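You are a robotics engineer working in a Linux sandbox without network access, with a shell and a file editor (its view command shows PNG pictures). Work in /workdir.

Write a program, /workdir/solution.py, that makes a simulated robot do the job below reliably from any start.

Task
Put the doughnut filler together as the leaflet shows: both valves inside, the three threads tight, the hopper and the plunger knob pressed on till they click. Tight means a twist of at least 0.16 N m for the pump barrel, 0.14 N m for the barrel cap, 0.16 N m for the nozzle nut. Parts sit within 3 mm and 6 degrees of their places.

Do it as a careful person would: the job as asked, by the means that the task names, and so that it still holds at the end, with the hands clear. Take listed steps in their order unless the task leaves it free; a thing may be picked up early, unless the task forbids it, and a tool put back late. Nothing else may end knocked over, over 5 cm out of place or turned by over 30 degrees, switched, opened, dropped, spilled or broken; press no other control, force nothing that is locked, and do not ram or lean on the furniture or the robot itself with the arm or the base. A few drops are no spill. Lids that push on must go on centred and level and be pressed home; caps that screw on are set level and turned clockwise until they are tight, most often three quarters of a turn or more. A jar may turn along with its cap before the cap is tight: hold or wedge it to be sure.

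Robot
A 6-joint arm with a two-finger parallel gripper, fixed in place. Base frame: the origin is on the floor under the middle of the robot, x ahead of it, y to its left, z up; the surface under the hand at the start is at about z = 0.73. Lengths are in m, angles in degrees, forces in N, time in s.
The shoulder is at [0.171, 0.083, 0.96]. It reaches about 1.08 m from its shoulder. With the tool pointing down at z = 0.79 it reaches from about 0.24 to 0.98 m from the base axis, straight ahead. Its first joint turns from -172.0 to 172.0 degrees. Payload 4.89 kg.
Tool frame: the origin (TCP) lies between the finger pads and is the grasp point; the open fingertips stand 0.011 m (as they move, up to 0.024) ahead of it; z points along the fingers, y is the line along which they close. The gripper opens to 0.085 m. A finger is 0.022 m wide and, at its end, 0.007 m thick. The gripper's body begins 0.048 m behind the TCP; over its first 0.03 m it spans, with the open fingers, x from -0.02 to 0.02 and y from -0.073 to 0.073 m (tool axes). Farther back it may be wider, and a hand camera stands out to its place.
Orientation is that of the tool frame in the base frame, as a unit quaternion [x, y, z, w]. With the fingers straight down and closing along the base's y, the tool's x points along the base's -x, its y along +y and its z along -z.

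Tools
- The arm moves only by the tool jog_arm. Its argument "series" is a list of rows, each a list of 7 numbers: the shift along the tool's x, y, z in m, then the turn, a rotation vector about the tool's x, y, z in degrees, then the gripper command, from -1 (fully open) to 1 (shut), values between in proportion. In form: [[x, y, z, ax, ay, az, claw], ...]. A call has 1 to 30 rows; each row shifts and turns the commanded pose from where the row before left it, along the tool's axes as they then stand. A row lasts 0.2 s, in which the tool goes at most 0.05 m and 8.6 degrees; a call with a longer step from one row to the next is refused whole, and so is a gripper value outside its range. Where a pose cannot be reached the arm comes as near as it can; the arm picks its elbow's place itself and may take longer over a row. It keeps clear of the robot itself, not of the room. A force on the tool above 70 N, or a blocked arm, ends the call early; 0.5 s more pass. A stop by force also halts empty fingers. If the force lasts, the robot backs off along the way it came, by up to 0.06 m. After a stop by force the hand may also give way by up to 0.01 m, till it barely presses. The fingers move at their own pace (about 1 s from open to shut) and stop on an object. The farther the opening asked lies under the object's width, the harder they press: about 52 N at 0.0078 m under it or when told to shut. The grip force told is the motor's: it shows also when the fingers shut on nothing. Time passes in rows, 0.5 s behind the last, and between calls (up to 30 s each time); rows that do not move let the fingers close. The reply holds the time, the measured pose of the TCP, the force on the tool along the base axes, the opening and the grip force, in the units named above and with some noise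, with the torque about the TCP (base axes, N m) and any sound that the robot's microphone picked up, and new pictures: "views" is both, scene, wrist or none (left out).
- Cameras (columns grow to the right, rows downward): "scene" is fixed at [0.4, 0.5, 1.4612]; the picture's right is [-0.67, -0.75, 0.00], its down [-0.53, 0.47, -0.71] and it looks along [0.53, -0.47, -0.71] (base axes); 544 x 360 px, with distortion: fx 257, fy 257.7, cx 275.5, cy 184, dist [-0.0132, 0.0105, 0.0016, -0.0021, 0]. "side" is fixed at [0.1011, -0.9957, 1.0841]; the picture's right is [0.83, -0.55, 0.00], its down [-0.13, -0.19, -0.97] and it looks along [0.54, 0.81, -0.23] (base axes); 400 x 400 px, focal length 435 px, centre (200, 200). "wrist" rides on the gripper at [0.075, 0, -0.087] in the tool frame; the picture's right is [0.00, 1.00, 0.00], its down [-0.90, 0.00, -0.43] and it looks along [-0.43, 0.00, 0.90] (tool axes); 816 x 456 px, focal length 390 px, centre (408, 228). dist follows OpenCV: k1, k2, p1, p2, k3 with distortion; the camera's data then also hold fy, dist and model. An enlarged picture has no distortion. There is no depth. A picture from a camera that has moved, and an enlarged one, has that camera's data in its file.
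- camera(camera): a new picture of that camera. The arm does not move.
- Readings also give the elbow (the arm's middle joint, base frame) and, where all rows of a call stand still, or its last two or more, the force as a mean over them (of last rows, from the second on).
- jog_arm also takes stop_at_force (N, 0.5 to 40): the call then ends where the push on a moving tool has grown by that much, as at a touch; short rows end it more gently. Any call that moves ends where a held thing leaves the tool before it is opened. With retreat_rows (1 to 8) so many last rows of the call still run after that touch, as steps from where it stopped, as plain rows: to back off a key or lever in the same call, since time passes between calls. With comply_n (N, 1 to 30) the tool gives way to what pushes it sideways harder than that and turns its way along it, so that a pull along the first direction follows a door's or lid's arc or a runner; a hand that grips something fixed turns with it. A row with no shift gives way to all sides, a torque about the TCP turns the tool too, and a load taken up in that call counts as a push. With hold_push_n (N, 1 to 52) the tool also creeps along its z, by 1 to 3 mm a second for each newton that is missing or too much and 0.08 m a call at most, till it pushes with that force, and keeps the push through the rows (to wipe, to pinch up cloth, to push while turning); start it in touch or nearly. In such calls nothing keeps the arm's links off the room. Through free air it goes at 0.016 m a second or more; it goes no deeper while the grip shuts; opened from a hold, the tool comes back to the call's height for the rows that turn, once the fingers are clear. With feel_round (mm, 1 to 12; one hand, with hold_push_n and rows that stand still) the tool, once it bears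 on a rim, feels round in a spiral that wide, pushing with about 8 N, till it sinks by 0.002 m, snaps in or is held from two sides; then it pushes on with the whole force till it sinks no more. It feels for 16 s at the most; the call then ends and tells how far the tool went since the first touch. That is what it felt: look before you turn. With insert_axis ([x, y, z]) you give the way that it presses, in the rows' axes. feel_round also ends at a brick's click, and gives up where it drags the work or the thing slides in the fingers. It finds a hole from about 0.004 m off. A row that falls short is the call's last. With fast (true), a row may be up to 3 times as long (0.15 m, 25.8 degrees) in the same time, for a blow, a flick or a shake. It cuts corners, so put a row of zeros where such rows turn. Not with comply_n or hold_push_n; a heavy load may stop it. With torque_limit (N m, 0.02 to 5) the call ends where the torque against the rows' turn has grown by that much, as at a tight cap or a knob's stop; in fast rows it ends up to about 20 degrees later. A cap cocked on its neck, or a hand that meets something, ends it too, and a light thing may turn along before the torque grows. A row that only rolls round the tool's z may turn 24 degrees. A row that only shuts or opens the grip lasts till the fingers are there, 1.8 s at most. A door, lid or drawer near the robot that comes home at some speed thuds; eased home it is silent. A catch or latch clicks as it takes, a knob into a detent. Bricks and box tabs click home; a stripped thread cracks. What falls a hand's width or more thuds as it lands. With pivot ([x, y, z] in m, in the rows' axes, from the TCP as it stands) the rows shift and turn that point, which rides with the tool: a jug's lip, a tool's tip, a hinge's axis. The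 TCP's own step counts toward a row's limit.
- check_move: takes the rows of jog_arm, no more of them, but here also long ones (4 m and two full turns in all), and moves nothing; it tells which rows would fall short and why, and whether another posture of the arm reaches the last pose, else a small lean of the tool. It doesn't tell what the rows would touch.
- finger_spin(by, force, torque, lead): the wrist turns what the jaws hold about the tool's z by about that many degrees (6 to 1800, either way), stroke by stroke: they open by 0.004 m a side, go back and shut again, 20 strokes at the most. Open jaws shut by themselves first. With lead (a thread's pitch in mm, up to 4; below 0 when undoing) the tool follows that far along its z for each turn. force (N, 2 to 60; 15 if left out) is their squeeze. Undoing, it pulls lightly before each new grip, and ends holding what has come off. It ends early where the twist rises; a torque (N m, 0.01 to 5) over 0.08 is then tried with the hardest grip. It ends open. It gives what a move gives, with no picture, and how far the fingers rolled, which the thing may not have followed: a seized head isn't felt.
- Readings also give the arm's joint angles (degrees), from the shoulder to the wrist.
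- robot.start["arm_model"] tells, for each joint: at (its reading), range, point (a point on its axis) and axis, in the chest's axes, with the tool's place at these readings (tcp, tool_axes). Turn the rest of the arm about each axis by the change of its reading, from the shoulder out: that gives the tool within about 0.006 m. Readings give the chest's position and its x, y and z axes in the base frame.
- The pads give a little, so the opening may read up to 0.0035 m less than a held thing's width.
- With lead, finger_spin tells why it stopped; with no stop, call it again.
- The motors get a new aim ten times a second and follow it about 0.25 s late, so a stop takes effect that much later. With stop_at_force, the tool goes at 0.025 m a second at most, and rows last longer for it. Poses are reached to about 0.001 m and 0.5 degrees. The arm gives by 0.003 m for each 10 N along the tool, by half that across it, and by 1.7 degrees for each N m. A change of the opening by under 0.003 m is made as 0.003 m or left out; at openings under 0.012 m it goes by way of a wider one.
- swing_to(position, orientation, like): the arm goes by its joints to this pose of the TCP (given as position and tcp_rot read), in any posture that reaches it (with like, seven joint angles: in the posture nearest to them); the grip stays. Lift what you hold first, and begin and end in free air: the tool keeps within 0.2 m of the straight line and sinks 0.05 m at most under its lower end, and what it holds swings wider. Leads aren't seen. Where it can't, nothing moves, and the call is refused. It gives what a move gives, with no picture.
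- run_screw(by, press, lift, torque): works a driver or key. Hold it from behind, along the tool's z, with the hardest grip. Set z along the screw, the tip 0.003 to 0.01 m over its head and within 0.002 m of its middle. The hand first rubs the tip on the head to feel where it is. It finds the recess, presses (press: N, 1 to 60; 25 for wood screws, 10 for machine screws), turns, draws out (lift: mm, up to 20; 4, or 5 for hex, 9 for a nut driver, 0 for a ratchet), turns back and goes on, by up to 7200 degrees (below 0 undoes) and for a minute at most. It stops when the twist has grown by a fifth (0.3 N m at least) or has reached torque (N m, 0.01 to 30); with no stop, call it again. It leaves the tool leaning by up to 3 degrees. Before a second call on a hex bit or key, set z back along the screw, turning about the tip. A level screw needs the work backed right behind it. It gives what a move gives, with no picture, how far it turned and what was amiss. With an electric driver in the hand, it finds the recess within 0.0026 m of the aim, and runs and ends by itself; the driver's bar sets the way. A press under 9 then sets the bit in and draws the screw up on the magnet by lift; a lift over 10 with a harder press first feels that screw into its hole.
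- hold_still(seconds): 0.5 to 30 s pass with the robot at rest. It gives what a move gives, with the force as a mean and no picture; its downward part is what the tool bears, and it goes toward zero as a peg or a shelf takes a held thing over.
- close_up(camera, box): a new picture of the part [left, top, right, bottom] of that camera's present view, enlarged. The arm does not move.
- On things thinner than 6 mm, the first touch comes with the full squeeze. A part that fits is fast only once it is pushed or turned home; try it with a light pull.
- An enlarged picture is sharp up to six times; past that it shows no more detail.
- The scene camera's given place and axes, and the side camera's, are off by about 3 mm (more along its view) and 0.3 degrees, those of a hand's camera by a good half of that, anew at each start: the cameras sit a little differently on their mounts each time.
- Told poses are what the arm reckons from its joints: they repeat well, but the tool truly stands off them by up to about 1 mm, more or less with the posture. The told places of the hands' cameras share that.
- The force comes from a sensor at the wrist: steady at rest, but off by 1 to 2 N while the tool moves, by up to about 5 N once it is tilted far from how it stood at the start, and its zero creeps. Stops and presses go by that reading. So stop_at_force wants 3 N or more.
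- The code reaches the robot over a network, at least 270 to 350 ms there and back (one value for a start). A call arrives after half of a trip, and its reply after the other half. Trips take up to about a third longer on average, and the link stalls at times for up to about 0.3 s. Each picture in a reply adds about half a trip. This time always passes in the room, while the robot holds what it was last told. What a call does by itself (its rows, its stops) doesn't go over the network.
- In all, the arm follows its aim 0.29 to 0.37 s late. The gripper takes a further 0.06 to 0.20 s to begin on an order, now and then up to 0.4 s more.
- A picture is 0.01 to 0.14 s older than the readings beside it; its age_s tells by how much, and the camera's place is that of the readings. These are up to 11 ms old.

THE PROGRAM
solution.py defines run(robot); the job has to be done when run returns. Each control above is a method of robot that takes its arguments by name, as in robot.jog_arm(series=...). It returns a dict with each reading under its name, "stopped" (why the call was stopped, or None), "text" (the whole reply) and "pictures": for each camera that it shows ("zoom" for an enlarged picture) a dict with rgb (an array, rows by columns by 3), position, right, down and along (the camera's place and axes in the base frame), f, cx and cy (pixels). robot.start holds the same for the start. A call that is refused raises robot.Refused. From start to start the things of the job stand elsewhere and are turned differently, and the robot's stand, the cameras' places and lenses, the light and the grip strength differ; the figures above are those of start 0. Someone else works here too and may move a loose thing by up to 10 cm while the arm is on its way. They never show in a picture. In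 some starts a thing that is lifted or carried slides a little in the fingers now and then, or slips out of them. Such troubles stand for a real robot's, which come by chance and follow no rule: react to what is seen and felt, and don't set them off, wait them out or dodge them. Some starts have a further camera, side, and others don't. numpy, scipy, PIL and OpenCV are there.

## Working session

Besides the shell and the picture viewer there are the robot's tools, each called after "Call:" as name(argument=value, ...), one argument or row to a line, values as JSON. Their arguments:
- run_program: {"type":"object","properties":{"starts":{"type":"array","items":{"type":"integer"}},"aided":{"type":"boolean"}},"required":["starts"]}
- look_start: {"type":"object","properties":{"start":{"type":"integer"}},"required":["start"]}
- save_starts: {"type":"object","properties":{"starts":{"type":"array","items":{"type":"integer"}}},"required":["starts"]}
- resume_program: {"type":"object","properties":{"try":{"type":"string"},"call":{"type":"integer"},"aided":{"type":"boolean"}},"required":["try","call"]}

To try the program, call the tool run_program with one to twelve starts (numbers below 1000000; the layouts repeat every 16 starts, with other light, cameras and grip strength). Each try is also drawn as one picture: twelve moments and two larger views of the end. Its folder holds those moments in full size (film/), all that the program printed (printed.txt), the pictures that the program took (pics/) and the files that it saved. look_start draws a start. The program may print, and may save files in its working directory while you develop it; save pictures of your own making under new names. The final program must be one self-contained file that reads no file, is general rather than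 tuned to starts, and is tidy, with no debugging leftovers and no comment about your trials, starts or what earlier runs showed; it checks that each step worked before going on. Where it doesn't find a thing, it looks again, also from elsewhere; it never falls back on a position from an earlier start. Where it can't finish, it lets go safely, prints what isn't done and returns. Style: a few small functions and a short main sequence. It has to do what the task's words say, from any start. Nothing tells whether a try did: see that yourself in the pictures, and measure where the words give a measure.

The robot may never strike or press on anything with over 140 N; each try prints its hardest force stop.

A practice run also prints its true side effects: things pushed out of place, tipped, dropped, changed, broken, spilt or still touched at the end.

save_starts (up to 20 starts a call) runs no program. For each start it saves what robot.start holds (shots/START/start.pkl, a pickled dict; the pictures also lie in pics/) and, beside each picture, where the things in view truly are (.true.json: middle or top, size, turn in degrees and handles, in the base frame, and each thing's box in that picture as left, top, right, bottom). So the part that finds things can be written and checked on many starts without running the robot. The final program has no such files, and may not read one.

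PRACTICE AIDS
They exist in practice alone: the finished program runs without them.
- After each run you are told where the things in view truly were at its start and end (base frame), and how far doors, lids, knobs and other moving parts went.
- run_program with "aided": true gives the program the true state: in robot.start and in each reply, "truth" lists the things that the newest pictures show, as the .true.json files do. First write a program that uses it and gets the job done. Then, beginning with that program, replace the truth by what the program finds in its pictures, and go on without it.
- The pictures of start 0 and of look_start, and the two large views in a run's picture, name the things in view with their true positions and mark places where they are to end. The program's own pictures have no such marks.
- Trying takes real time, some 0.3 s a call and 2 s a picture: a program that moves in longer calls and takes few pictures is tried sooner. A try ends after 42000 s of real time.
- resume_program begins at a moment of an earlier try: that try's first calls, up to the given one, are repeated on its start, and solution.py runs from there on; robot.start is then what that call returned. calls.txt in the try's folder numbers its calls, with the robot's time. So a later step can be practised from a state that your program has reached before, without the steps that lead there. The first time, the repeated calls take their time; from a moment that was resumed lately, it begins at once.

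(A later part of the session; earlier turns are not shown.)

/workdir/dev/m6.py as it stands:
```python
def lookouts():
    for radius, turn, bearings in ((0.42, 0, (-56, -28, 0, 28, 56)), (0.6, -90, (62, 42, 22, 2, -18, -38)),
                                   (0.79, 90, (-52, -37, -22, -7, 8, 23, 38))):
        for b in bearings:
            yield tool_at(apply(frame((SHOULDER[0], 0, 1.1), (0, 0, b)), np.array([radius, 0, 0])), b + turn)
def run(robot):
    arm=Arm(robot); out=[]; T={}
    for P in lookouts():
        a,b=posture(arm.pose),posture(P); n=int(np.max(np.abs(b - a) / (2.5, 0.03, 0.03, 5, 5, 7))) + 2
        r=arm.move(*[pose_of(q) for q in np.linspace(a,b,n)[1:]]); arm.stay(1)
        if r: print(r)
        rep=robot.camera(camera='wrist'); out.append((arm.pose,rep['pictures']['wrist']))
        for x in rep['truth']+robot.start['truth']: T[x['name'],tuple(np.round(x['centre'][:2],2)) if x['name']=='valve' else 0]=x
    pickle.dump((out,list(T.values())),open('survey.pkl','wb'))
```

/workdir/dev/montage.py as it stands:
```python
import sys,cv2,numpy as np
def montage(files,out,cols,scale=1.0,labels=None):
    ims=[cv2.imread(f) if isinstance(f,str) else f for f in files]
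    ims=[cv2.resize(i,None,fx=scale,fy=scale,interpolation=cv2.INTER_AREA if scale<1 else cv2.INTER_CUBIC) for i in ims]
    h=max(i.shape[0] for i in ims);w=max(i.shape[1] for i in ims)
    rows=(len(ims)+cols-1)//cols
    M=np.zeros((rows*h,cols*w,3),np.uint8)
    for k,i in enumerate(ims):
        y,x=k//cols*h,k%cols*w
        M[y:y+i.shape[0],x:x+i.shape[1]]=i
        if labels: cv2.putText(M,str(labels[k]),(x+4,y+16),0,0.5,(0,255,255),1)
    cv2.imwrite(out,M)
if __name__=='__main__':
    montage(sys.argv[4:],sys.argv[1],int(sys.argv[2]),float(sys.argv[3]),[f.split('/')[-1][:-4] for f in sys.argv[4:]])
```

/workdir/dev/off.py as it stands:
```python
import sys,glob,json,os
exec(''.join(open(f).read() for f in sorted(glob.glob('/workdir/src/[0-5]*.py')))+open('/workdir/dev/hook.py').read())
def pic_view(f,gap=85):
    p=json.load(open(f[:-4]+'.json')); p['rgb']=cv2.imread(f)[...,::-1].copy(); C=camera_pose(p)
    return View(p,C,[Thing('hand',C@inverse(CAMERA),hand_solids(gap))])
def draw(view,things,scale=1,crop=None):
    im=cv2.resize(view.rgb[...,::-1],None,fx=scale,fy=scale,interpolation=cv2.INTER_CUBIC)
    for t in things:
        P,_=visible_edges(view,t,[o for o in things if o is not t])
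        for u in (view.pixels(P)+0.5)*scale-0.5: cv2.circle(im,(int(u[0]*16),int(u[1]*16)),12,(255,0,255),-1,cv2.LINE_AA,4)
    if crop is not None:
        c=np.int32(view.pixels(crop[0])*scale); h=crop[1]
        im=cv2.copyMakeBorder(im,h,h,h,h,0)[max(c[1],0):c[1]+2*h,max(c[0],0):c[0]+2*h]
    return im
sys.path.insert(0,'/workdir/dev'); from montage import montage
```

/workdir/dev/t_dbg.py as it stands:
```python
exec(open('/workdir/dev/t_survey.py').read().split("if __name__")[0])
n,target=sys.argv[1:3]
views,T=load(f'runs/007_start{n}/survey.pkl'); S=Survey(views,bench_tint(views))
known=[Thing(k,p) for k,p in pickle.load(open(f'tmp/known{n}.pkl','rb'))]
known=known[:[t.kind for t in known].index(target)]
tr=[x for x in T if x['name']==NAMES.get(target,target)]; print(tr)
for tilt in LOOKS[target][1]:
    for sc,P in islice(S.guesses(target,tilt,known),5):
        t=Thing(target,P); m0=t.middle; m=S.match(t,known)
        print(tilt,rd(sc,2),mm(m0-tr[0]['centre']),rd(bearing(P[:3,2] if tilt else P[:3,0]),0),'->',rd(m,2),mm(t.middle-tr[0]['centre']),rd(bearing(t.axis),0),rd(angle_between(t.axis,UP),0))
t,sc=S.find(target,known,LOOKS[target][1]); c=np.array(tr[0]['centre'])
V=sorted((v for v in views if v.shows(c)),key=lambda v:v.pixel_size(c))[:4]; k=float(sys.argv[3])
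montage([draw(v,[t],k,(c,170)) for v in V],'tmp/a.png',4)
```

Call:
run_program(
  starts=[48,49,50,52,54,55,57,58,60,63],
  aided=true,
)

```text
start 48: the program ran to its end; ended at 88 s after 54 calls; force stops 0; side effects: none; picture: runs/015_start48/film.png
truly, at the start (base frame, m): filler base middle [0.576, -0.226, 0.76], turned -24.0 degrees; valve middle [0.779, 0.03, 0.748], turned 116.0 degrees; valve middle [0.687, -0.079, 0.748], turned 26.0 degrees; piston middle [0.734, -0.4, 0.791], turned -105.0 degrees; return spring middle [0.634, -0.546, 0.745], turned -73.0 degrees; filling nozzle middle [0.531, -0.548, 0.772], turned -78.0 degrees; hopper lid middle [0.434, 0.149, 0.747], turned -16.0 degrees; pump barrel middle [0.371, -0.397, 0.749], turned -177.0 degrees; barrel cap middle [0.768, -0.27, 0.738], turned 102.0 degrees; plunger knob middle [0.532, -0.378, 0.744], turned 149.0 degrees; nozzle nut middle [0.812, -0.461, 0.738], turned -2.0 degrees; hopper middle [0.666, 0.129, 0.776], turned 142.0 degrees; draining board middle [0.648, 0.04, 0.739], turned -90.0 degrees; leaflet middle [0.917, -0.168, 0.863], turned -91.0 degrees; piston holder middle [0.734, -0.4, 0.741], turned -105.0 degrees
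truly, at the end (base frame, m): filler base middle [0.576, -0.226, 0.76], turned -24.0 degrees; valve middle [0.779, 0.03, 0.748], turned 116.0 degrees; valve middle [0.687, -0.079, 0.748], turned 26.0 degrees; piston middle [0.734, -0.4, 0.791], turned -105.0 degrees; return spring middle [0.634, -0.546, 0.745], turned -73.0 degrees; filling nozzle middle [0.531, -0.548, 0.772], turned -78.0 degrees; hopper lid middle [0.434, 0.149, 0.747], turned -16.0 degrees; pump barrel middle [0.371, -0.397, 0.749], turned -177.0 degrees; barrel cap middle [0.768, -0.27, 0.738], turned 102.0 degrees; plunger knob middle [0.532, -0.378, 0.744], turned 149.0 degrees; nozzle nut middle [0.812, -0.461, 0.738], turned -2.0 degrees; hopper middle [0.666, 0.129, 0.776], turned 142.0 degrees; mini chocolate doughnut middle [0.638, 0.585, 0.744], turned -90.0 degrees

start 49: the program ran to its end; ended at 88 s after 54 calls; force stops 0; side effects: none; picture: runs/015_start49/film.png
truly, at the start (base frame, m): filler base middle [0.589, -0.117, 0.76], turned -6.0 degrees; valve middle [0.558, -0.23, 0.748], turned -6.0 degrees; valve middle [0.62, 0.262, 0.748], turned 168.0 degrees; piston middle [0.598, -0.506, 0.791], turned -80.0 degrees; return spring middle [0.382, -0.195, 0.745], turned 36.0 degrees; filling nozzle middle [0.479, -0.391, 0.772], turned 97.0 degrees; hopper lid middle [0.395, 0.131, 0.747], turned -122.0 degrees; pump barrel middle [0.491, -0.275, 0.749], turned -53.0 degrees; barrel cap middle [0.569, -0.368, 0.738], turned 145.0 degrees; plunger knob middle [0.627, -0.587, 0.744], turned -139.0 degrees; nozzle nut middle [0.501, -0.48, 0.738], turned -124.0 degrees; hopper middle [0.678, 0.148, 0.776], turned -160.0 degrees; draining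 board middle [0.617, 0.056, 0.739], turned -86.0 degrees; leaflet middle [0.855, -0.236, 0.863], turned -85.0 degrees
truly, at the end (base frame, m): filler base middle [0.589, -0.117, 0.76], turned -6.0 degrees; valve middle [0.558, -0.23, 0.748], turned -6.0 degrees; valve middle [0.62, 0.262, 0.748], turned 168.0 degrees; piston middle [0.598, -0.506, 0.791], turned -80.0 degrees; return spring middle [0.382, -0.195, 0.745], turned 36.0 degrees; filling nozzle middle [0.479, -0.391, 0.772], turned 97.0 degrees; hopper lid middle [0.395, 0.131, 0.747], turned -122.0 degrees; pump barrel middle [0.491, -0.275, 0.749], turned -53.0 degrees; barrel cap middle [0.569, -0.368, 0.738], turned 145.0 degrees; plunger knob middle [0.627, -0.587, 0.744], turned -139.0 degrees; nozzle nut middle [0.501, -0.48, 0.738], turned -124.0 degrees; hopper middle [0.678, 0.148, 0.776], turned -160.0 degrees; mini chocolate doughnut middle [0.588, 0.585, 0.744], turned -90.0 degrees

start 50: the program ran to its end; ended at 91 s after 54 calls; force stops 0; side effects: none; picture: runs/015_start50/film.png
truly, at the start (base frame, m): filler base middle [0.579, -0.228, 0.76], turned -90.0 degrees; valve middle [0.392, 0.01, 0.748], turned 29.0 degrees; valve middle [0.349, -0.272, 0.748], turned -141.0 degrees; piston middle [0.604, -0.472, 0.791], turned -114.0 degrees; return spring middle [0.536, -0.427, 0.745], turned -17.0 degrees; filling nozzle middle [0.624, -0.548, 0.772], turned 135.0 degrees; hopper lid middle [0.417, 0.131, 0.747], turned -74.0 degrees; pump barrel middle [0.712, -0.604, 0.749], turned 18.0 degrees; barrel cap middle [0.452, -0.468, 0.738], turned 174.0 degrees; plunger knob middle [0.681, -0.344, 0.744], turned -8.0 degrees; nozzle nut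 middle [0.408, -0.337, 0.738], turned 144.0 degrees; hopper middle [0.648, -0.005, 0.802], turned -86.0 degrees; draining board middle [0.604, -0.021, 0.739], turned -86.0 degrees
truly, at the end (base frame, m): filler base middle [0.579, -0.228, 0.76], turned -90.0 degrees; valve middle [0.392, 0.01, 0.748], turned 29.0 degrees; valve middle [0.349, -0.272, 0.748], turned -141.0 degrees; piston middle [0.604, -0.472, 0.791], turned -114.0 degrees; return spring middle [0.536, -0.427, 0.745], turned -17.0 degrees; filling nozzle middle [0.624, -0.548, 0.772], turned 135.0 degrees; hopper lid middle [0.417, 0.131, 0.747], turned -74.0 degrees; pump barrel middle [0.712, -0.604, 0.749], turned 18.0 degrees; barrel cap middle [0.452, -0.468, 0.738], turned 174.0 degrees; plunger knob middle [0.681, -0.344, 0.744], turned -8.0 degrees; nozzle nut middle [0.408, -0.337, 0.738], turned 144.0 degrees; hopper middle [0.648, -0.005, 0.802], turned -86.0 degrees; mini chocolate doughnut middle [0.588, 0.535, 0.744], turned -90.0 degrees; leaflet middle [0.876, 0.765, 0.863], turned -90.0 degrees

start 52: the program ran to its end; ended at 94 s after 55 calls; force stops 0; side effects: none; picture: runs/015_start52/film.png
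truly, at the start (base frame, m): filler base middle [0.706, 0.179, 0.76], turned 1.0 degrees; valve middle [0.562, 0.496, 0.748], turned 148.0 degrees; valve middle [0.513, 0.227, 0.748], turned -25.0 degrees; piston middle [0.756, 0.012, 0.791], turned -104.0 degrees; return spring middle [0.767, -0.148, 0.745], turned 63.0 degrees; filling nozzle middle [0.79, -0.088, 0.772], turned 175.0 degrees; hopper lid middle [0.454, 0.526, 0.747], turned 29.0 degrees; pump barrel middle [0.447, -0.058, 0.749], turned 100.0 degrees; barrel cap middle [0.586, 0.052, 0.738], turned 161.0 degrees; plunger knob middle [0.828, 0.059, 0.744], turned -172.0 degrees; nozzle nut middle [0.663, 0.02, 0.738], turned 91.0 degrees; hopper middle [0.79, 0.513, 0.775], turned 166.0 degrees
truly, at the end (base frame, m): filler base middle [0.706, 0.179, 0.76], turned 1.0 degrees; valve middle [0.562, 0.496, 0.748], turned 148.0 degrees; valve middle [0.513, 0.227, 0.748], turned -25.0 degrees; piston middle [0.756, 0.012, 0.791], turned -104.0 degrees; return spring middle [0.767, -0.148, 0.745], turned 63.0 degrees; filling nozzle middle [0.79, -0.088, 0.772], turned 175.0 degrees; hopper lid middle [0.454, 0.526, 0.747], turned 29.0 degrees; pump barrel middle [0.447, -0.058, 0.749], turned 100.0 degrees; barrel cap middle [0.586, 0.052, 0.738], turned 161.0 degrees; plunger knob middle [0.828, 0.059, 0.744], turned -172.0 degrees; nozzle nut middle [0.663, 0.02, 0.738], turned 91.0 degrees; hopper middle [0.79, 0.513, 0.775], turned 166.0 degrees; draining board middle [0.725, 0.402, 0.739], turned -76.0 degrees

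start 54: the program ran to its end; ended at 91 s after 55 calls; force stops 0; side effects: none; picture: runs/015_start54/film.png
truly, at the start (base frame, m): filler base middle [0.735, 0.112, 0.76], turned 78.0 degrees; valve middle [0.571, 0.14, 0.748], turned 47.0 degrees; valve middle [0.615, 0.189, 0.748], turned -71.0 degrees; piston middle [0.926, -0.032, 0.791], turned -123.0 degrees; return spring middle [0.887, 0.073, 0.745], turned 60.0 degrees; filling nozzle middle [0.752, -0.125, 0.772], turned 139.0 degrees; hopper lid middle [0.676, 0.561, 0.747], turned 145.0 degrees; pump barrel middle [0.578, 0.022, 0.749], turned -8.0 degrees; barrel cap middle [0.879, -0.15, 0.738], turned -116.0 degrees; plunger knob middle [0.542, 0.238, 0.744], turned -51.0 degrees; nozzle nut middle [0.63, -0.106, 0.738], turned 19.0 degrees; hopper middle [0.882, 0.573, 0.77], turned -78.0 degrees; draining board middle [0.748, 0.39, 0.739], turned -90.0 degrees
truly, at the end (base frame, m): filler base middle [0.735, 0.112, 0.76], turned 78.0 degrees; valve middle [0.571, 0.14, 0.748], turned 47.0 degrees; valve middle [0.615, 0.189, 0.748], turned -71.0 degrees; piston middle [0.926, -0.032, 0.791], turned -123.0 degrees; return spring middle [0.887, 0.073, 0.745], turned 60.0 degrees; filling nozzle middle [0.752, -0.125, 0.772], turned 139.0 degrees; hopper lid middle [0.676, 0.561, 0.747], turned 145.0 degrees; pump barrel middle [0.578, 0.022, 0.749], turned -8.0 degrees; barrel cap middle [0.879, -0.15, 0.738], turned -116.0 degrees; plunger knob middle [0.542, 0.238, 0.744], turned -51.0 degrees; nozzle nut middle [0.63, -0.106, 0.738], turned 19.0 degrees; hopper middle [0.882, 0.573, 0.77], turned -78.0 degrees; draining board middle [0.748, 0.39,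 0.739], turned -90.0 degrees

start 55: the program ran to its end; ended at 86 s after 54 calls; force stops 0; side effects: none; picture: runs/015_start55/film.png
truly, at the start (base frame, m): filler base middle [0.579, 0.139, 0.76], turned 93.0 degrees; valve middle [0.683, 0.126, 0.748], turned 96.0 degrees; valve middle [0.65, 0.587, 0.748], turned -20.0 degrees; piston middle [0.71, -0.039, 0.791], turned -98.0 degrees; return spring middle [0.329, 0.013, 0.745], turned -136.0 degrees; filling nozzle middle [0.704, 0.258, 0.772], turned -166.0 degrees; hopper lid middle [0.415, 0.648, 0.747], turned 7.0 degrees; pump barrel middle [0.415, 0.089, 0.749], turned 30.0 degrees; barrel cap middle [0.383, 0.33, 0.738], turned 28.0 degrees; plunger knob middle [0.615, -0.119, 0.744], turned -79.0 degrees; nozzle nut middle [0.535, -0.083, 0.738], turned -6.0 degrees; hopper middle [0.672, 0.38, 0.802], turned -101.0 degrees; order ticket middle [0.548, -0.218, 0.769], turned -90.0 degrees; ticket holder middle [0.548, -0.218, 0.742], turned -90.0 degrees; sealed chocolate doughnut middle [0.521, -0.331, 0.77], turned -90.0 degrees; sealed pineapple doughnut middle [0.578, -0.331, 0.77], turned -90.0 degrees
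truly, at the end (base frame, m): filler base middle [0.579, 0.139, 0.76], turned 93.0 degrees; valve middle [0.683, 0.126, 0.748], turned 96.0 degrees; valve middle [0.65, 0.587, 0.748], turned -20.0 degrees; piston middle [0.71, -0.039, 0.791], turned -98.0 degrees; return spring middle [0.329, 0.013, 0.745], turned -136.0 degrees; filling nozzle middle [0.704, 0.258, 0.772], turned -166.0 degrees; hopper lid middle [0.415, 0.648, 0.747], turned 7.0 degrees; pump barrel middle [0.415, 0.089, 0.749], turned 30.0 degrees; barrel cap middle [0.383, 0.33, 0.738], turned 28.0 degrees; plunger knob middle [0.615, -0.119, 0.744], turned -79.0 degrees; nozzle nut middle [0.535, -0.083, 0.738], turned -6.0 degrees; hopper middle [0.672, 0.38, 0.802], turned -101.0 degrees; draining board middle [0.626, 0.376, 0.739], turned -101.0 degrees

start 57: the program ran to its end; ended at 87 s after 54 calls; force stops 0; side effects: none; picture: runs/015_start57/film.png
truly, at the start (base frame, m): filler base middle [0.425, -0.16, 0.76], turned 178.0 degrees; valve middle [0.462, -0.27, 0.748], turned 150.0 degrees; valve middle [0.713, -0.184, 0.748], turned -26.0 degrees; piston middle [0.664, -0.512, 0.791], turned -99.0 degrees; return spring middle [0.64, -0.6, 0.745], turned -167.0 degrees; filling nozzle middle [0.629, -0.249, 0.772], turned 32.0 degrees; hopper lid middle [0.607, 0.23, 0.747], turned -71.0 degrees; pump barrel middle [0.425, -0.473, 0.749], turned -156.0 degrees; barrel cap middle [0.418, -0.339, 0.738], turned -29.0 degrees; plunger knob middle [0.549, -0.289, 0.744], turned 129.0 degrees; nozzle nut middle [0.389, -0.556, 0.738], turned -173.0 degrees; hopper middle [0.614, 0.076, 0.775], turned -147.0 degrees; order ticket middle [0.548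, -0.668, 0.769], turned -90.0 degrees; ticket holder middle [0.548, -0.668, 0.742], turned -90.0 degrees; sealed chocolate doughnut middle [0.521, -0.781, 0.77], turned -90.0 degrees
truly, at the end (base frame, m): filler base middle [0.425, -0.16, 0.76], turned 178.0 degrees; valve middle [0.462, -0.27, 0.748], turned 150.0 degrees; valve middle [0.713, -0.184, 0.748], turned -26.0 degrees; piston middle [0.664, -0.512, 0.791], turned -99.0 degrees; return spring middle [0.64, -0.6, 0.745], turned -167.0 degrees; filling nozzle middle [0.629, -0.249, 0.772], turned 32.0 degrees; hopper lid middle [0.607, 0.23, 0.747], turned -71.0 degrees; pump barrel middle [0.425, -0.473, 0.749], turned -156.0 degrees; barrel cap middle [0.418, -0.339, 0.738], turned -29.0 degrees; plunger knob middle [0.549, -0.289, 0.744], turned 129.0 degrees; nozzle nut middle [0.389, -0.556, 0.738], turned -173.0 degrees; hopper middle [0.614, 0.076, 0.775], turned -147.0 degrees; mini chocolate doughnut middle [0.588, 0.535, 0.744], turned -90.0 degrees; leaflet middle [0.876, 0.765, 0.863], turned -90.0 degrees

start 58: the program ran to its end; ended at 89 s after 54 calls; force stops 0; side effects: none; picture: runs/015_start58/film.png
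truly, at the start (base frame, m): filler base middle [0.571, -0.237, 0.76], turned -90.0 degrees; valve middle [0.463, 0.021, 0.748], turned 104.0 degrees; valve middle [0.669, -0.062, 0.748], turned -112.0 degrees; piston middle [0.704, -0.376, 0.791], turned -113.0 degrees; return spring middle [0.568, -0.489, 0.745], turned -139.0 degrees; filling nozzle middle [0.402, -0.233, 0.772], turned 16.0 degrees; hopper lid middle [0.348, 0.143, 0.747], turned -99.0 degrees; pump barrel middle [0.691, -0.228, 0.749], turned 143.0 degrees; barrel cap middle [0.779, -0.555, 0.738], turned 105.0 degrees; plunger knob middle [0.465, -0.346, 0.744], turned 178.0 degrees; nozzle nut middle [0.66, -0.464, 0.738], turned -10.0 degrees; hopper middle [0.437, -0.071, 0.77], turned -12.0 degrees; order ticket middle [0.548, -0.618, 0.769], turned -90.0 degrees; piston holder middle [0.704, -0.376, 0.741], turned -113.0 degrees; ticket holder middle [0.548, -0.618, 0.742], turned -90.0 degrees; sealed chocolate doughnut middle [0.521, -0.731, 0.77], turned -90.0 degrees
truly, at the end (base frame, m): filler base middle [0.571, -0.237, 0.76], turned -90.0 degrees; valve middle [0.463, 0.021, 0.748], turned 104.0 degrees; valve middle [0.669, -0.062, 0.748], turned -112.0 degrees; piston middle [0.704, -0.376, 0.791], turned -113.0 degrees; return spring middle [0.568, -0.489, 0.745], turned -139.0 degrees; filling nozzle middle [0.402, -0.233, 0.772], turned 16.0 degrees; hopper lid middle [0.348, 0.143, 0.747], turned -99.0 degrees; pump barrel middle [0.691, -0.228, 0.749], turned 143.0 degrees; barrel cap middle [0.779, -0.555, 0.738], turned 105.0 degrees; plunger knob middle [0.465, -0.346, 0.744], turned 178.0 degrees; nozzle nut middle [0.66, -0.464, 0.738], turned -10.0 degrees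; hopper middle [0.437, -0.071, 0.77], turned -12.0 degrees; mini chocolate doughnut middle [0.588, 0.585, 0.744], turned -90.0 degrees

start 60: the program ran to its end; ended at 94 s after 55 calls; force stops 0; side effects: none; picture: runs/015_start60/film.png
truly, at the start (base frame, m): filler base middle [0.634, -0.118, 0.76], turned -88.0 degrees; valve middle [0.464, -0.062, 0.748], turned -4.0 degrees; valve middle [0.574, -0.276, 0.748], turned 36.0 degrees; piston middle [0.719, -0.398, 0.791], turned -88.0 degrees; return spring middle [0.656, -0.324, 0.745], turned -37.0 degrees; filling nozzle middle [0.526, -0.172, 0.772], turned 151.0 degrees; hopper lid middle [0.557, 0.259, 0.747], turned -52.0 degrees; pump barrel middle [0.897, -0.421, 0.749], turned -166.0 degrees; barrel cap middle [0.532, -0.48, 0.738], turned 144.0 degrees; plunger knob middle [0.475, -0.263, 0.744], turned 180.0 degrees; nozzle nut middle [0.366, -0.367, 0.738], turned 109.0 degrees; hopper middle [0.731, 0.217, 0.77], turned 124.0 degrees; draining board middle [0.648, 0.09, 0.739], turned -90.0 degrees
truly, at the end (base frame, m): filler base middle [0.634, -0.118, 0.76], turned -88.0 degrees; valve middle [0.464, -0.062, 0.748], turned -4.0 degrees; valve middle [0.574, -0.276, 0.748], turned 36.0 degrees; piston middle [0.719, -0.398, 0.791], turned -88.0 degrees; return spring middle [0.656, -0.324, 0.745], turned -37.0 degrees; filling nozzle middle [0.526, -0.172, 0.772], turned 151.0 degrees; hopper lid middle [0.557, 0.259, 0.747], turned -52.0 degrees; pump barrel middle [0.897, -0.421, 0.749], turned -166.0 degrees; barrel cap middle [0.532, -0.48, 0.738], turned 144.0 degrees; plunger knob middle [0.475, -0.263, 0.744], turned 180.0 degrees; nozzle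 nut middle [0.366, -0.367, 0.738], turned 109.0 degrees; hopper middle [0.731, 0.217, 0.77], turned 124.0 degrees; mini chocolate doughnut middle [0.638, 0.635, 0.744], turned -90.0 degrees

start 63: the program ran to its end; ended at 96 s after 55 calls; force stops 0; side effects: none; picture: runs/015_start63/film.png
truly, at the start (base frame, m): filler base middle [0.555, 0.22, 0.76], turned -152.0 degrees; valve middle [0.496, 0.492, 0.752], turned -94.0 degrees; valve middle [0.72, 0.303, 0.748], turned -46.0 degrees; piston middle [0.86, 0.214, 0.791], turned -31.0 degrees; return spring middle [0.956, 0.236, 0.745], turned 23.0 degrees; filling nozzle middle [0.918, 0.053, 0.772], turned -86.0 degrees; hopper lid middle [0.348, 0.602, 0.747], turned 43.0 degrees; pump barrel middle [0.979, 0.185, 0.749], turned -127.0 degrees; barrel cap middle [0.746, 0.169, 0.738], turned 130.0 degrees; plunger knob middle [0.782, 0.107, 0.744], turned 8.0 degrees; nozzle nut middle [0.711, 0.0, 0.738], turned 153.0 degrees; hopper middle [0.611, 0.488, 0.775], turned 15.0 degrees; draining board middle [0.48, 0.452, 0.739], turned -35.0 degrees
truly, at the end (base frame, m): filler base middle [0.555, 0.22, 0.76], turned -152.0 degrees; valve middle [0.496, 0.492, 0.752], turned -94.0 degrees; valve middle [0.72, 0.303, 0.748], turned -46.0 degrees; piston middle [0.86, 0.214, 0.791], turned -31.0 degrees; return spring middle [0.956, 0.236, 0.745], turned 23.0 degrees; filling nozzle middle [0.918, 0.053, 0.772], turned -86.0 degrees; hopper lid middle [0.348, 0.602, 0.747], turned 43.0 degrees; pump barrel middle [0.979, 0.185, 0.749], turned -127.0 degrees; barrel cap middle [0.746, 0.169, 0.738], turned 130.0 degrees; plunger knob middle [0.782, 0.107, 0.744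], turned 8.0 degrees; nozzle nut middle [0.711, 0.0, 0.738], turned 153.0 degrees; hopper middle [0.611, 0.488, 0.775], turned 15.0 degrees; leaflet middle [0.814, 0.482, 0.863], turned -45.0 degrees; draining board middle [0.48, 0.452, 0.739], turned -35.0 degrees
```

```bash
cd /workdir
sed -i 's#runs/007_start{n}#runs/0[01][75]_start{n}#' dev/t_survey.py; sed -i "s#load(f'runs/007_start{n}/survey.pkl')#load(glob.glob(f'runs/0[01][75]_start{n}/survey.pkl')[0])#" dev/t_dbg.py
cat > dev/ts.sh <<'E'
export OMP_NUM_THREADS=1; rm -f tmp/h??.png; (python3 dev/t_survey.py 48 49 50 52 54 > tmp/s1.txt &  python3 dev/t_survey.py 55 57 58 60 63 > tmp/s2.txt; wait); cat tmp/s1.txt tmp/s2.txt; python3 dev/montage.py tmp/a.png 5 1 tmp/h??.png
E
bash dev/ts.sh
```

```text
48 |base 66/36|leaf !19mm 74/29|boar 66/34|hopp 46/17#4|lid 70/11|barr 47/23|hold 69/29|cap 71/17|knob 68/17|nut 74/14|pist 54/15|nozz 55/22|spri 59/12|valv 55/53#3|valv 53/23 12s
49 |base 62/30|leaf !21mm 57/26#3|boar 61/31|hopp !10mm 19/16#5|lid 63/10|barr 44/27|hold 58/25|cap 68/18|knob 66/20|nut 68/21|pist 56/15|nozz !509mm 16/15|spri 63/20|valv 55/54|valv 54/38 12s
50 |base !4mm 50/31|leaf !1063mm 46/26#3|boar !4mm 50/25|hopp 51/16|lid !5mm 54/8|barr 28/16#3|hold 51/27|cap 52/20|knob 55/15|nut !6mm 58/22|pist 49/18|nozz 47/15|spri !5mm 48/22|valv !4mm 50/45#3|valv !5mm 45/25 12s
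52 |base 49/27|leaf !20mm 45/23|boar 50/35|hopp !1055mm 23/18|lid 45/16|barr 41/16#3|hold !6mm 47/26|cap 50/18|knob !569mm 16/15|nut 57/18|pist !8mm 49/31|nozz !423mm 21/14#3|spri 41/30|valv !5mm 51/45|valv !5mm 45/35 13s
54 |base 47/28|leaf !96mm 32/26#3|boar 65/51|hopp 53/28#6|lid 47/14|barr 46/21|hold 50/25|cap 54/18|knob 50/19#3|nut 59/12|pist 48/19|nozz 52/28|spri !540mm 25/21#3|valv 46/41#3|valv 41/26 12s
55 |base 54/28|leaf !49mm 31/26|boar 59/41|hopp 52/23|lid 60/19|barr 54/21#3|hold 57/26|cap 72/19|knob 61/17|nut 75/24|pist 46/32|nozz 50/16|spri 74/15|valv !208mm 55/48|valv !207mm 64/48 14s
57 |base 56/28|leaf !653mm 21/16|boar 54/31|hopp !7mm 15/12|lid 56/8|barr 33/15|hold 55/24|cap 61/16|knob 57/12|nut 62/11|pist 54/16|nozz 52/22|spri 36/24|valv 43/42#3|valv 42/32 12s
58 |base 56/32|leaf !25mm 46/30|boar 72/39|hopp 45/18|lid 57/10|barr 42/16|hold 53/24|cap 52/17|knob 63/16#3|nut 64/19|pist 59/12|nozz !483mm 15/12#3|spri 46/32|valv 58/45#3|valv 45/45 12s
60 |base !5mm 45/29|leaf !16mm 51/43|boar 67/43|hopp 35/19|lid 58/8|barr 36/20#3|hold 53/28|cap 56/18|knob 65/12|nut 60/19|pist !4mm 51/20|nozz 58/18#3|spri 49/17|valv 57/55#3|valv 55/24 12s
63 |base 59/29|leaf !197mm 24/18|boar 73/42|hopp !910mm 26/25#4|lid 51/12|barr 39/18|hold 62/26|cap 63/13|knob 63/13|nut 70/23|pist 59/30|nozz 45/27|spri 41/27|valv 52/47|valv 47/27 11s<string>:129: RuntimeWarning: divide by zero encountered in divide
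```

View /workdir/tmp/a.png

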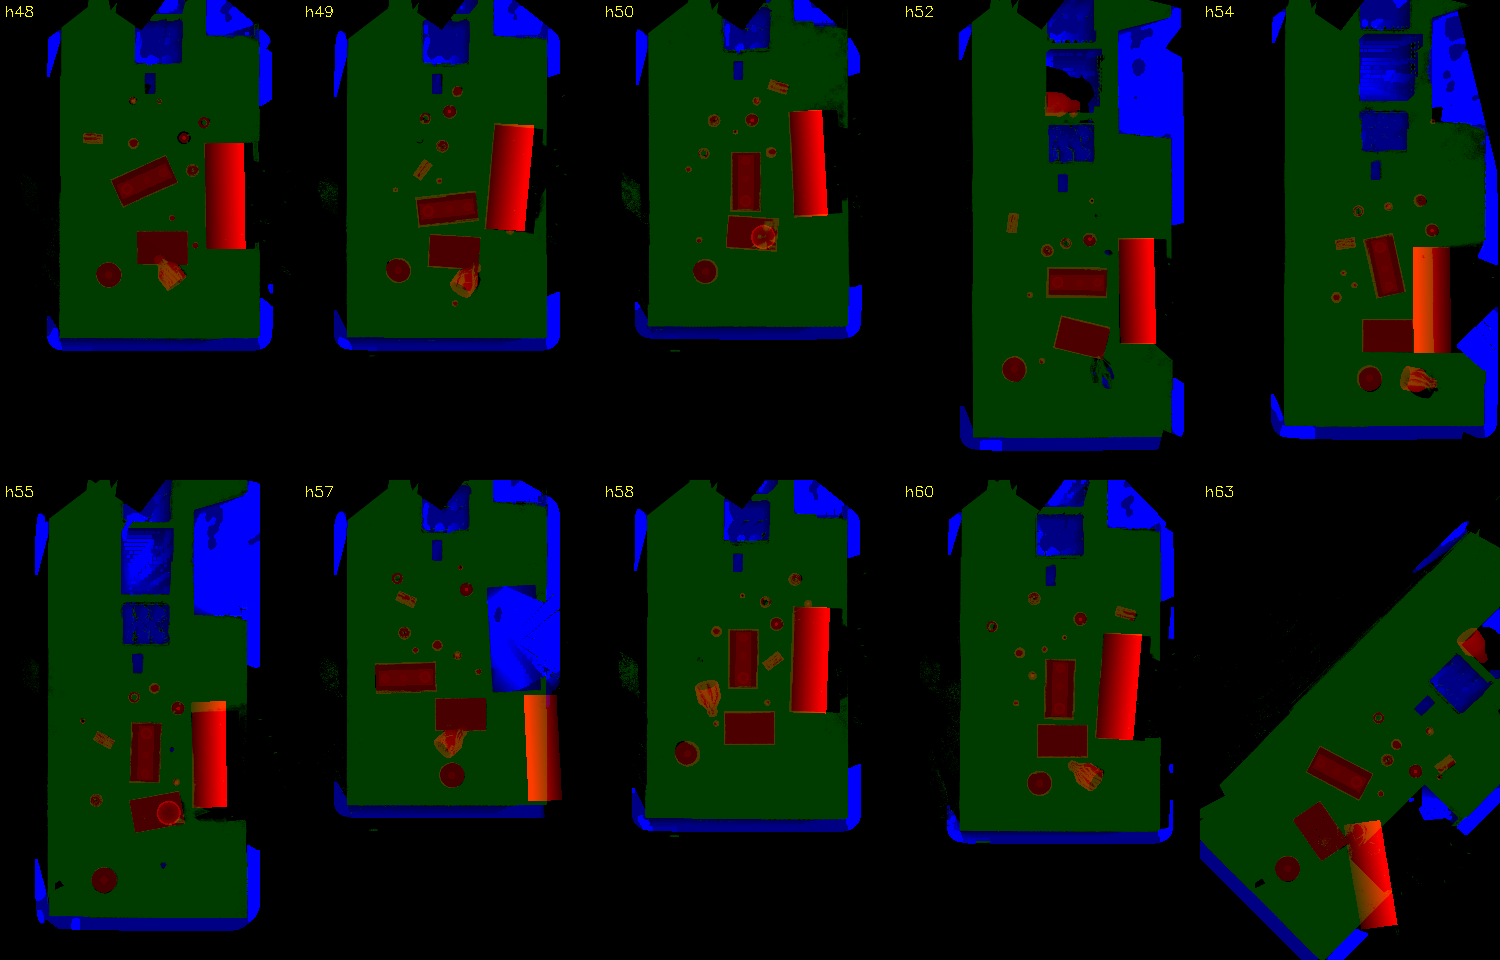

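```bash
cd /workdir && (python3 dev/t_dbg.py 49 nozzle 2.5; cp tmp/a.png tmp/b1.png; python3 dev/t_dbg.py 52 knob 2.5; cp tmp/a.png tmp/b2.png;  python3 dev/t_dbg.py 57 hopper 1.5; cp tmp/a.png tmp/b3.png) 2>&1 | cut -c1-130 | awk 'length<100 || /name/' | grep -v "^0 0.[345].*\[-\?[0-9][0-9][0-9]\." ; python3 dev/montage.py tmp/a.png 1 1 tmp/b[123].png
```

```text
[{'name': 'filling nozzle', 'centre': [0.479, -0.391, 0.772], 'size': [0.032, 0.032, 0.084], 'yaw': 97.0, 'tilt': 0, 'foot_top_z':
0 0.6399999856948853 [480.9, 353.0, 0.0] 0.0 -> 0.12 [479.1, 351.6, -0.3] 19.0 0.0
0 0.6299999952316284 [356.9, 369.0, 0.0] 0.0 -> 0.16 [359.9, 360.2, 0.2] 91.0 0.0
0 0.6200000047683716 [476.9, 385.0, 0.0] 0.0 -> 0.08 [470.0, 380.9, -1.5] -65.0 0.0
0 0.6200000047683716 [472.9, -35.0, 0.0] 0.0 -> 0.15 [471.1, -35.0, -0.6] -36.0 0.0
0 0.6100000143051147 [480.9, -83.0, 0.0] 0.0 -> 0.04 [489.1, -83.3, 1.0] -117.0 0.0
[{'name': 'plunger knob', 'centre': [0.828, 0.059, 0.744], 'size': [0.04, 0.04, 0.029], 'yaw': -172.0, 'tilt': 0, 'foot_top_z': [0
0 0.8199999928474426 [-348.0, 451.0, 0.5] 0.0 -> 0.13 [-347.9, 451.1, -6.2] -25.0 0.0
0 0.8100000023841858 [-388.0, 443.0, 0.5] 0.0 -> 0.13 [-391.2, 441.8, -0.6] -129.0 0.0
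0 0.8100000023841858 [-368.0, 435.0, 0.5] 0.0 -> 0.16 [-368.2, 433.6, 0.1] -84.0 0.0
0 0.800000011920929 [-400.0, 463.0, 0.5] 0.0 -> 0.15 [-401.9, 465.4, -6.8] -178.0 0.0
0 0.7699999809265137 [0.0, -1.0, 0.5] 0.0 -> 0.52 [-1.7, -2.2, 6.0] -49.0 0.0
[{'name': 'hopper', 'centre': [0.614, 0.076, 0.775], 'size': [0.094, 0.092, 0.131], 'yaw': -147.0, 'tilt': 84, 'foot_top_z': [0.72
0 0.7200000286102295 [-14.0, 22.0, 20.5] 0.0 -> 0.11 [-17.7, 20.4, 21.0] 164.0 0.0
0 0.6299999952316284 [6.0, 22.0, 20.5] 0.0 -> 0.1 [3.2, 18.5, 18.3] -173.0 0.0
0 0.6000000238418579 [-30.0, 34.0, 20.5] 0.0 -> 0.12 [-27.4, 32.2, 19.4] -77.0 0.0
0 0.6000000238418579 [-14.0, 46.0, 20.5] 0.0 -> 0.09 [-17.3, 46.5, 19.6] 6.0 0.0
0 0.6000000238418579 [-14.0, 2.0, 20.5] 0.0 -> 0.15 [-15.2, 7.2, 18.0] -177.0 0.0
68 0.7400000095367432 [-1.2, 10.7, -4.8] 145.0 -> 0.15 [0.5, 6.7, -7.3] 138.0 69.0
68 0.7099999785423279 [-27.8, 22.0, -4.8] 0.0 -> 0.11 [-31.8, 19.4, 0.0] -5.0 70.0
68 0.6899999976158142 [-25.7, 9.6, -4.8] 50.0 -> 0.12 [-27.1, 6.9, -0.4] 55.0 64.0
68 0.6800000071525574 [-23.0, 27.7, -4.8] -80.0 -> 0.14 [-27.1, 32.0, -1.2] -75.0 66.0
68 0.6800000071525574 [-0.3, 23.0, -4.8] -170.0 -> 0.12 [-2.2, 22.2, -4.6] -174.0 68.0
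79 0.7099999785423279 [4.7, 12.8, -1.1] 155.0 -> 0.12 [3.6, 8.4, -4.6] 158.0 79.0
79 0.7099999785423279 [-33.0, 22.0, -1.1] 0.0 -> 0.11 [-32.4, 17.7, 1.7] 0.0 82.0
79 0.6800000071525574 [-5.0, -4.8, -1.1] 110.0 -> 0.41 [-2.6, -1.7, -2.8] 123.0 83.0
79 0.6800000071525574 [-31.9, 3.7, -1.1] 50.0 -> 0.11 [-31.4, 4.0, 3.7] 50.0 80.0
79 0.6700000166893005 [4.8, 23.0, -1.1] -160.0 -> 0.1 [2.2, 20.8, -1.6] -159.0 75.0
90 0.699999988079071 [-30.0, 22.0, 1.0] 0.0 -> 0.09 [-30.7, 17.6, 6.2] -1.0 91.0
90 0.6899999976158142 [2.0, 6.0, 1.0] 160.0 -> 0.12 [4.7, 8.4, -0.2] 160.0 92.0
90 0.6800000071525574 [-22.0, 38.0, 1.0] -80.0 -> 0.1 [-20.1, 36.7, -3.9] -85.0 87.0
90 0.6700000166893005 [-6.0, -2.0, 1.0] 115.0 -> 0.4 [-2.6, -1.7, -2.7] 123.0 83.0
90 0.6700000166893005 [-46.0, 6.0, 1.0] 20.0 -> 0.12 [-43.9, 9.4, -5.3] 24.0 92.0
```

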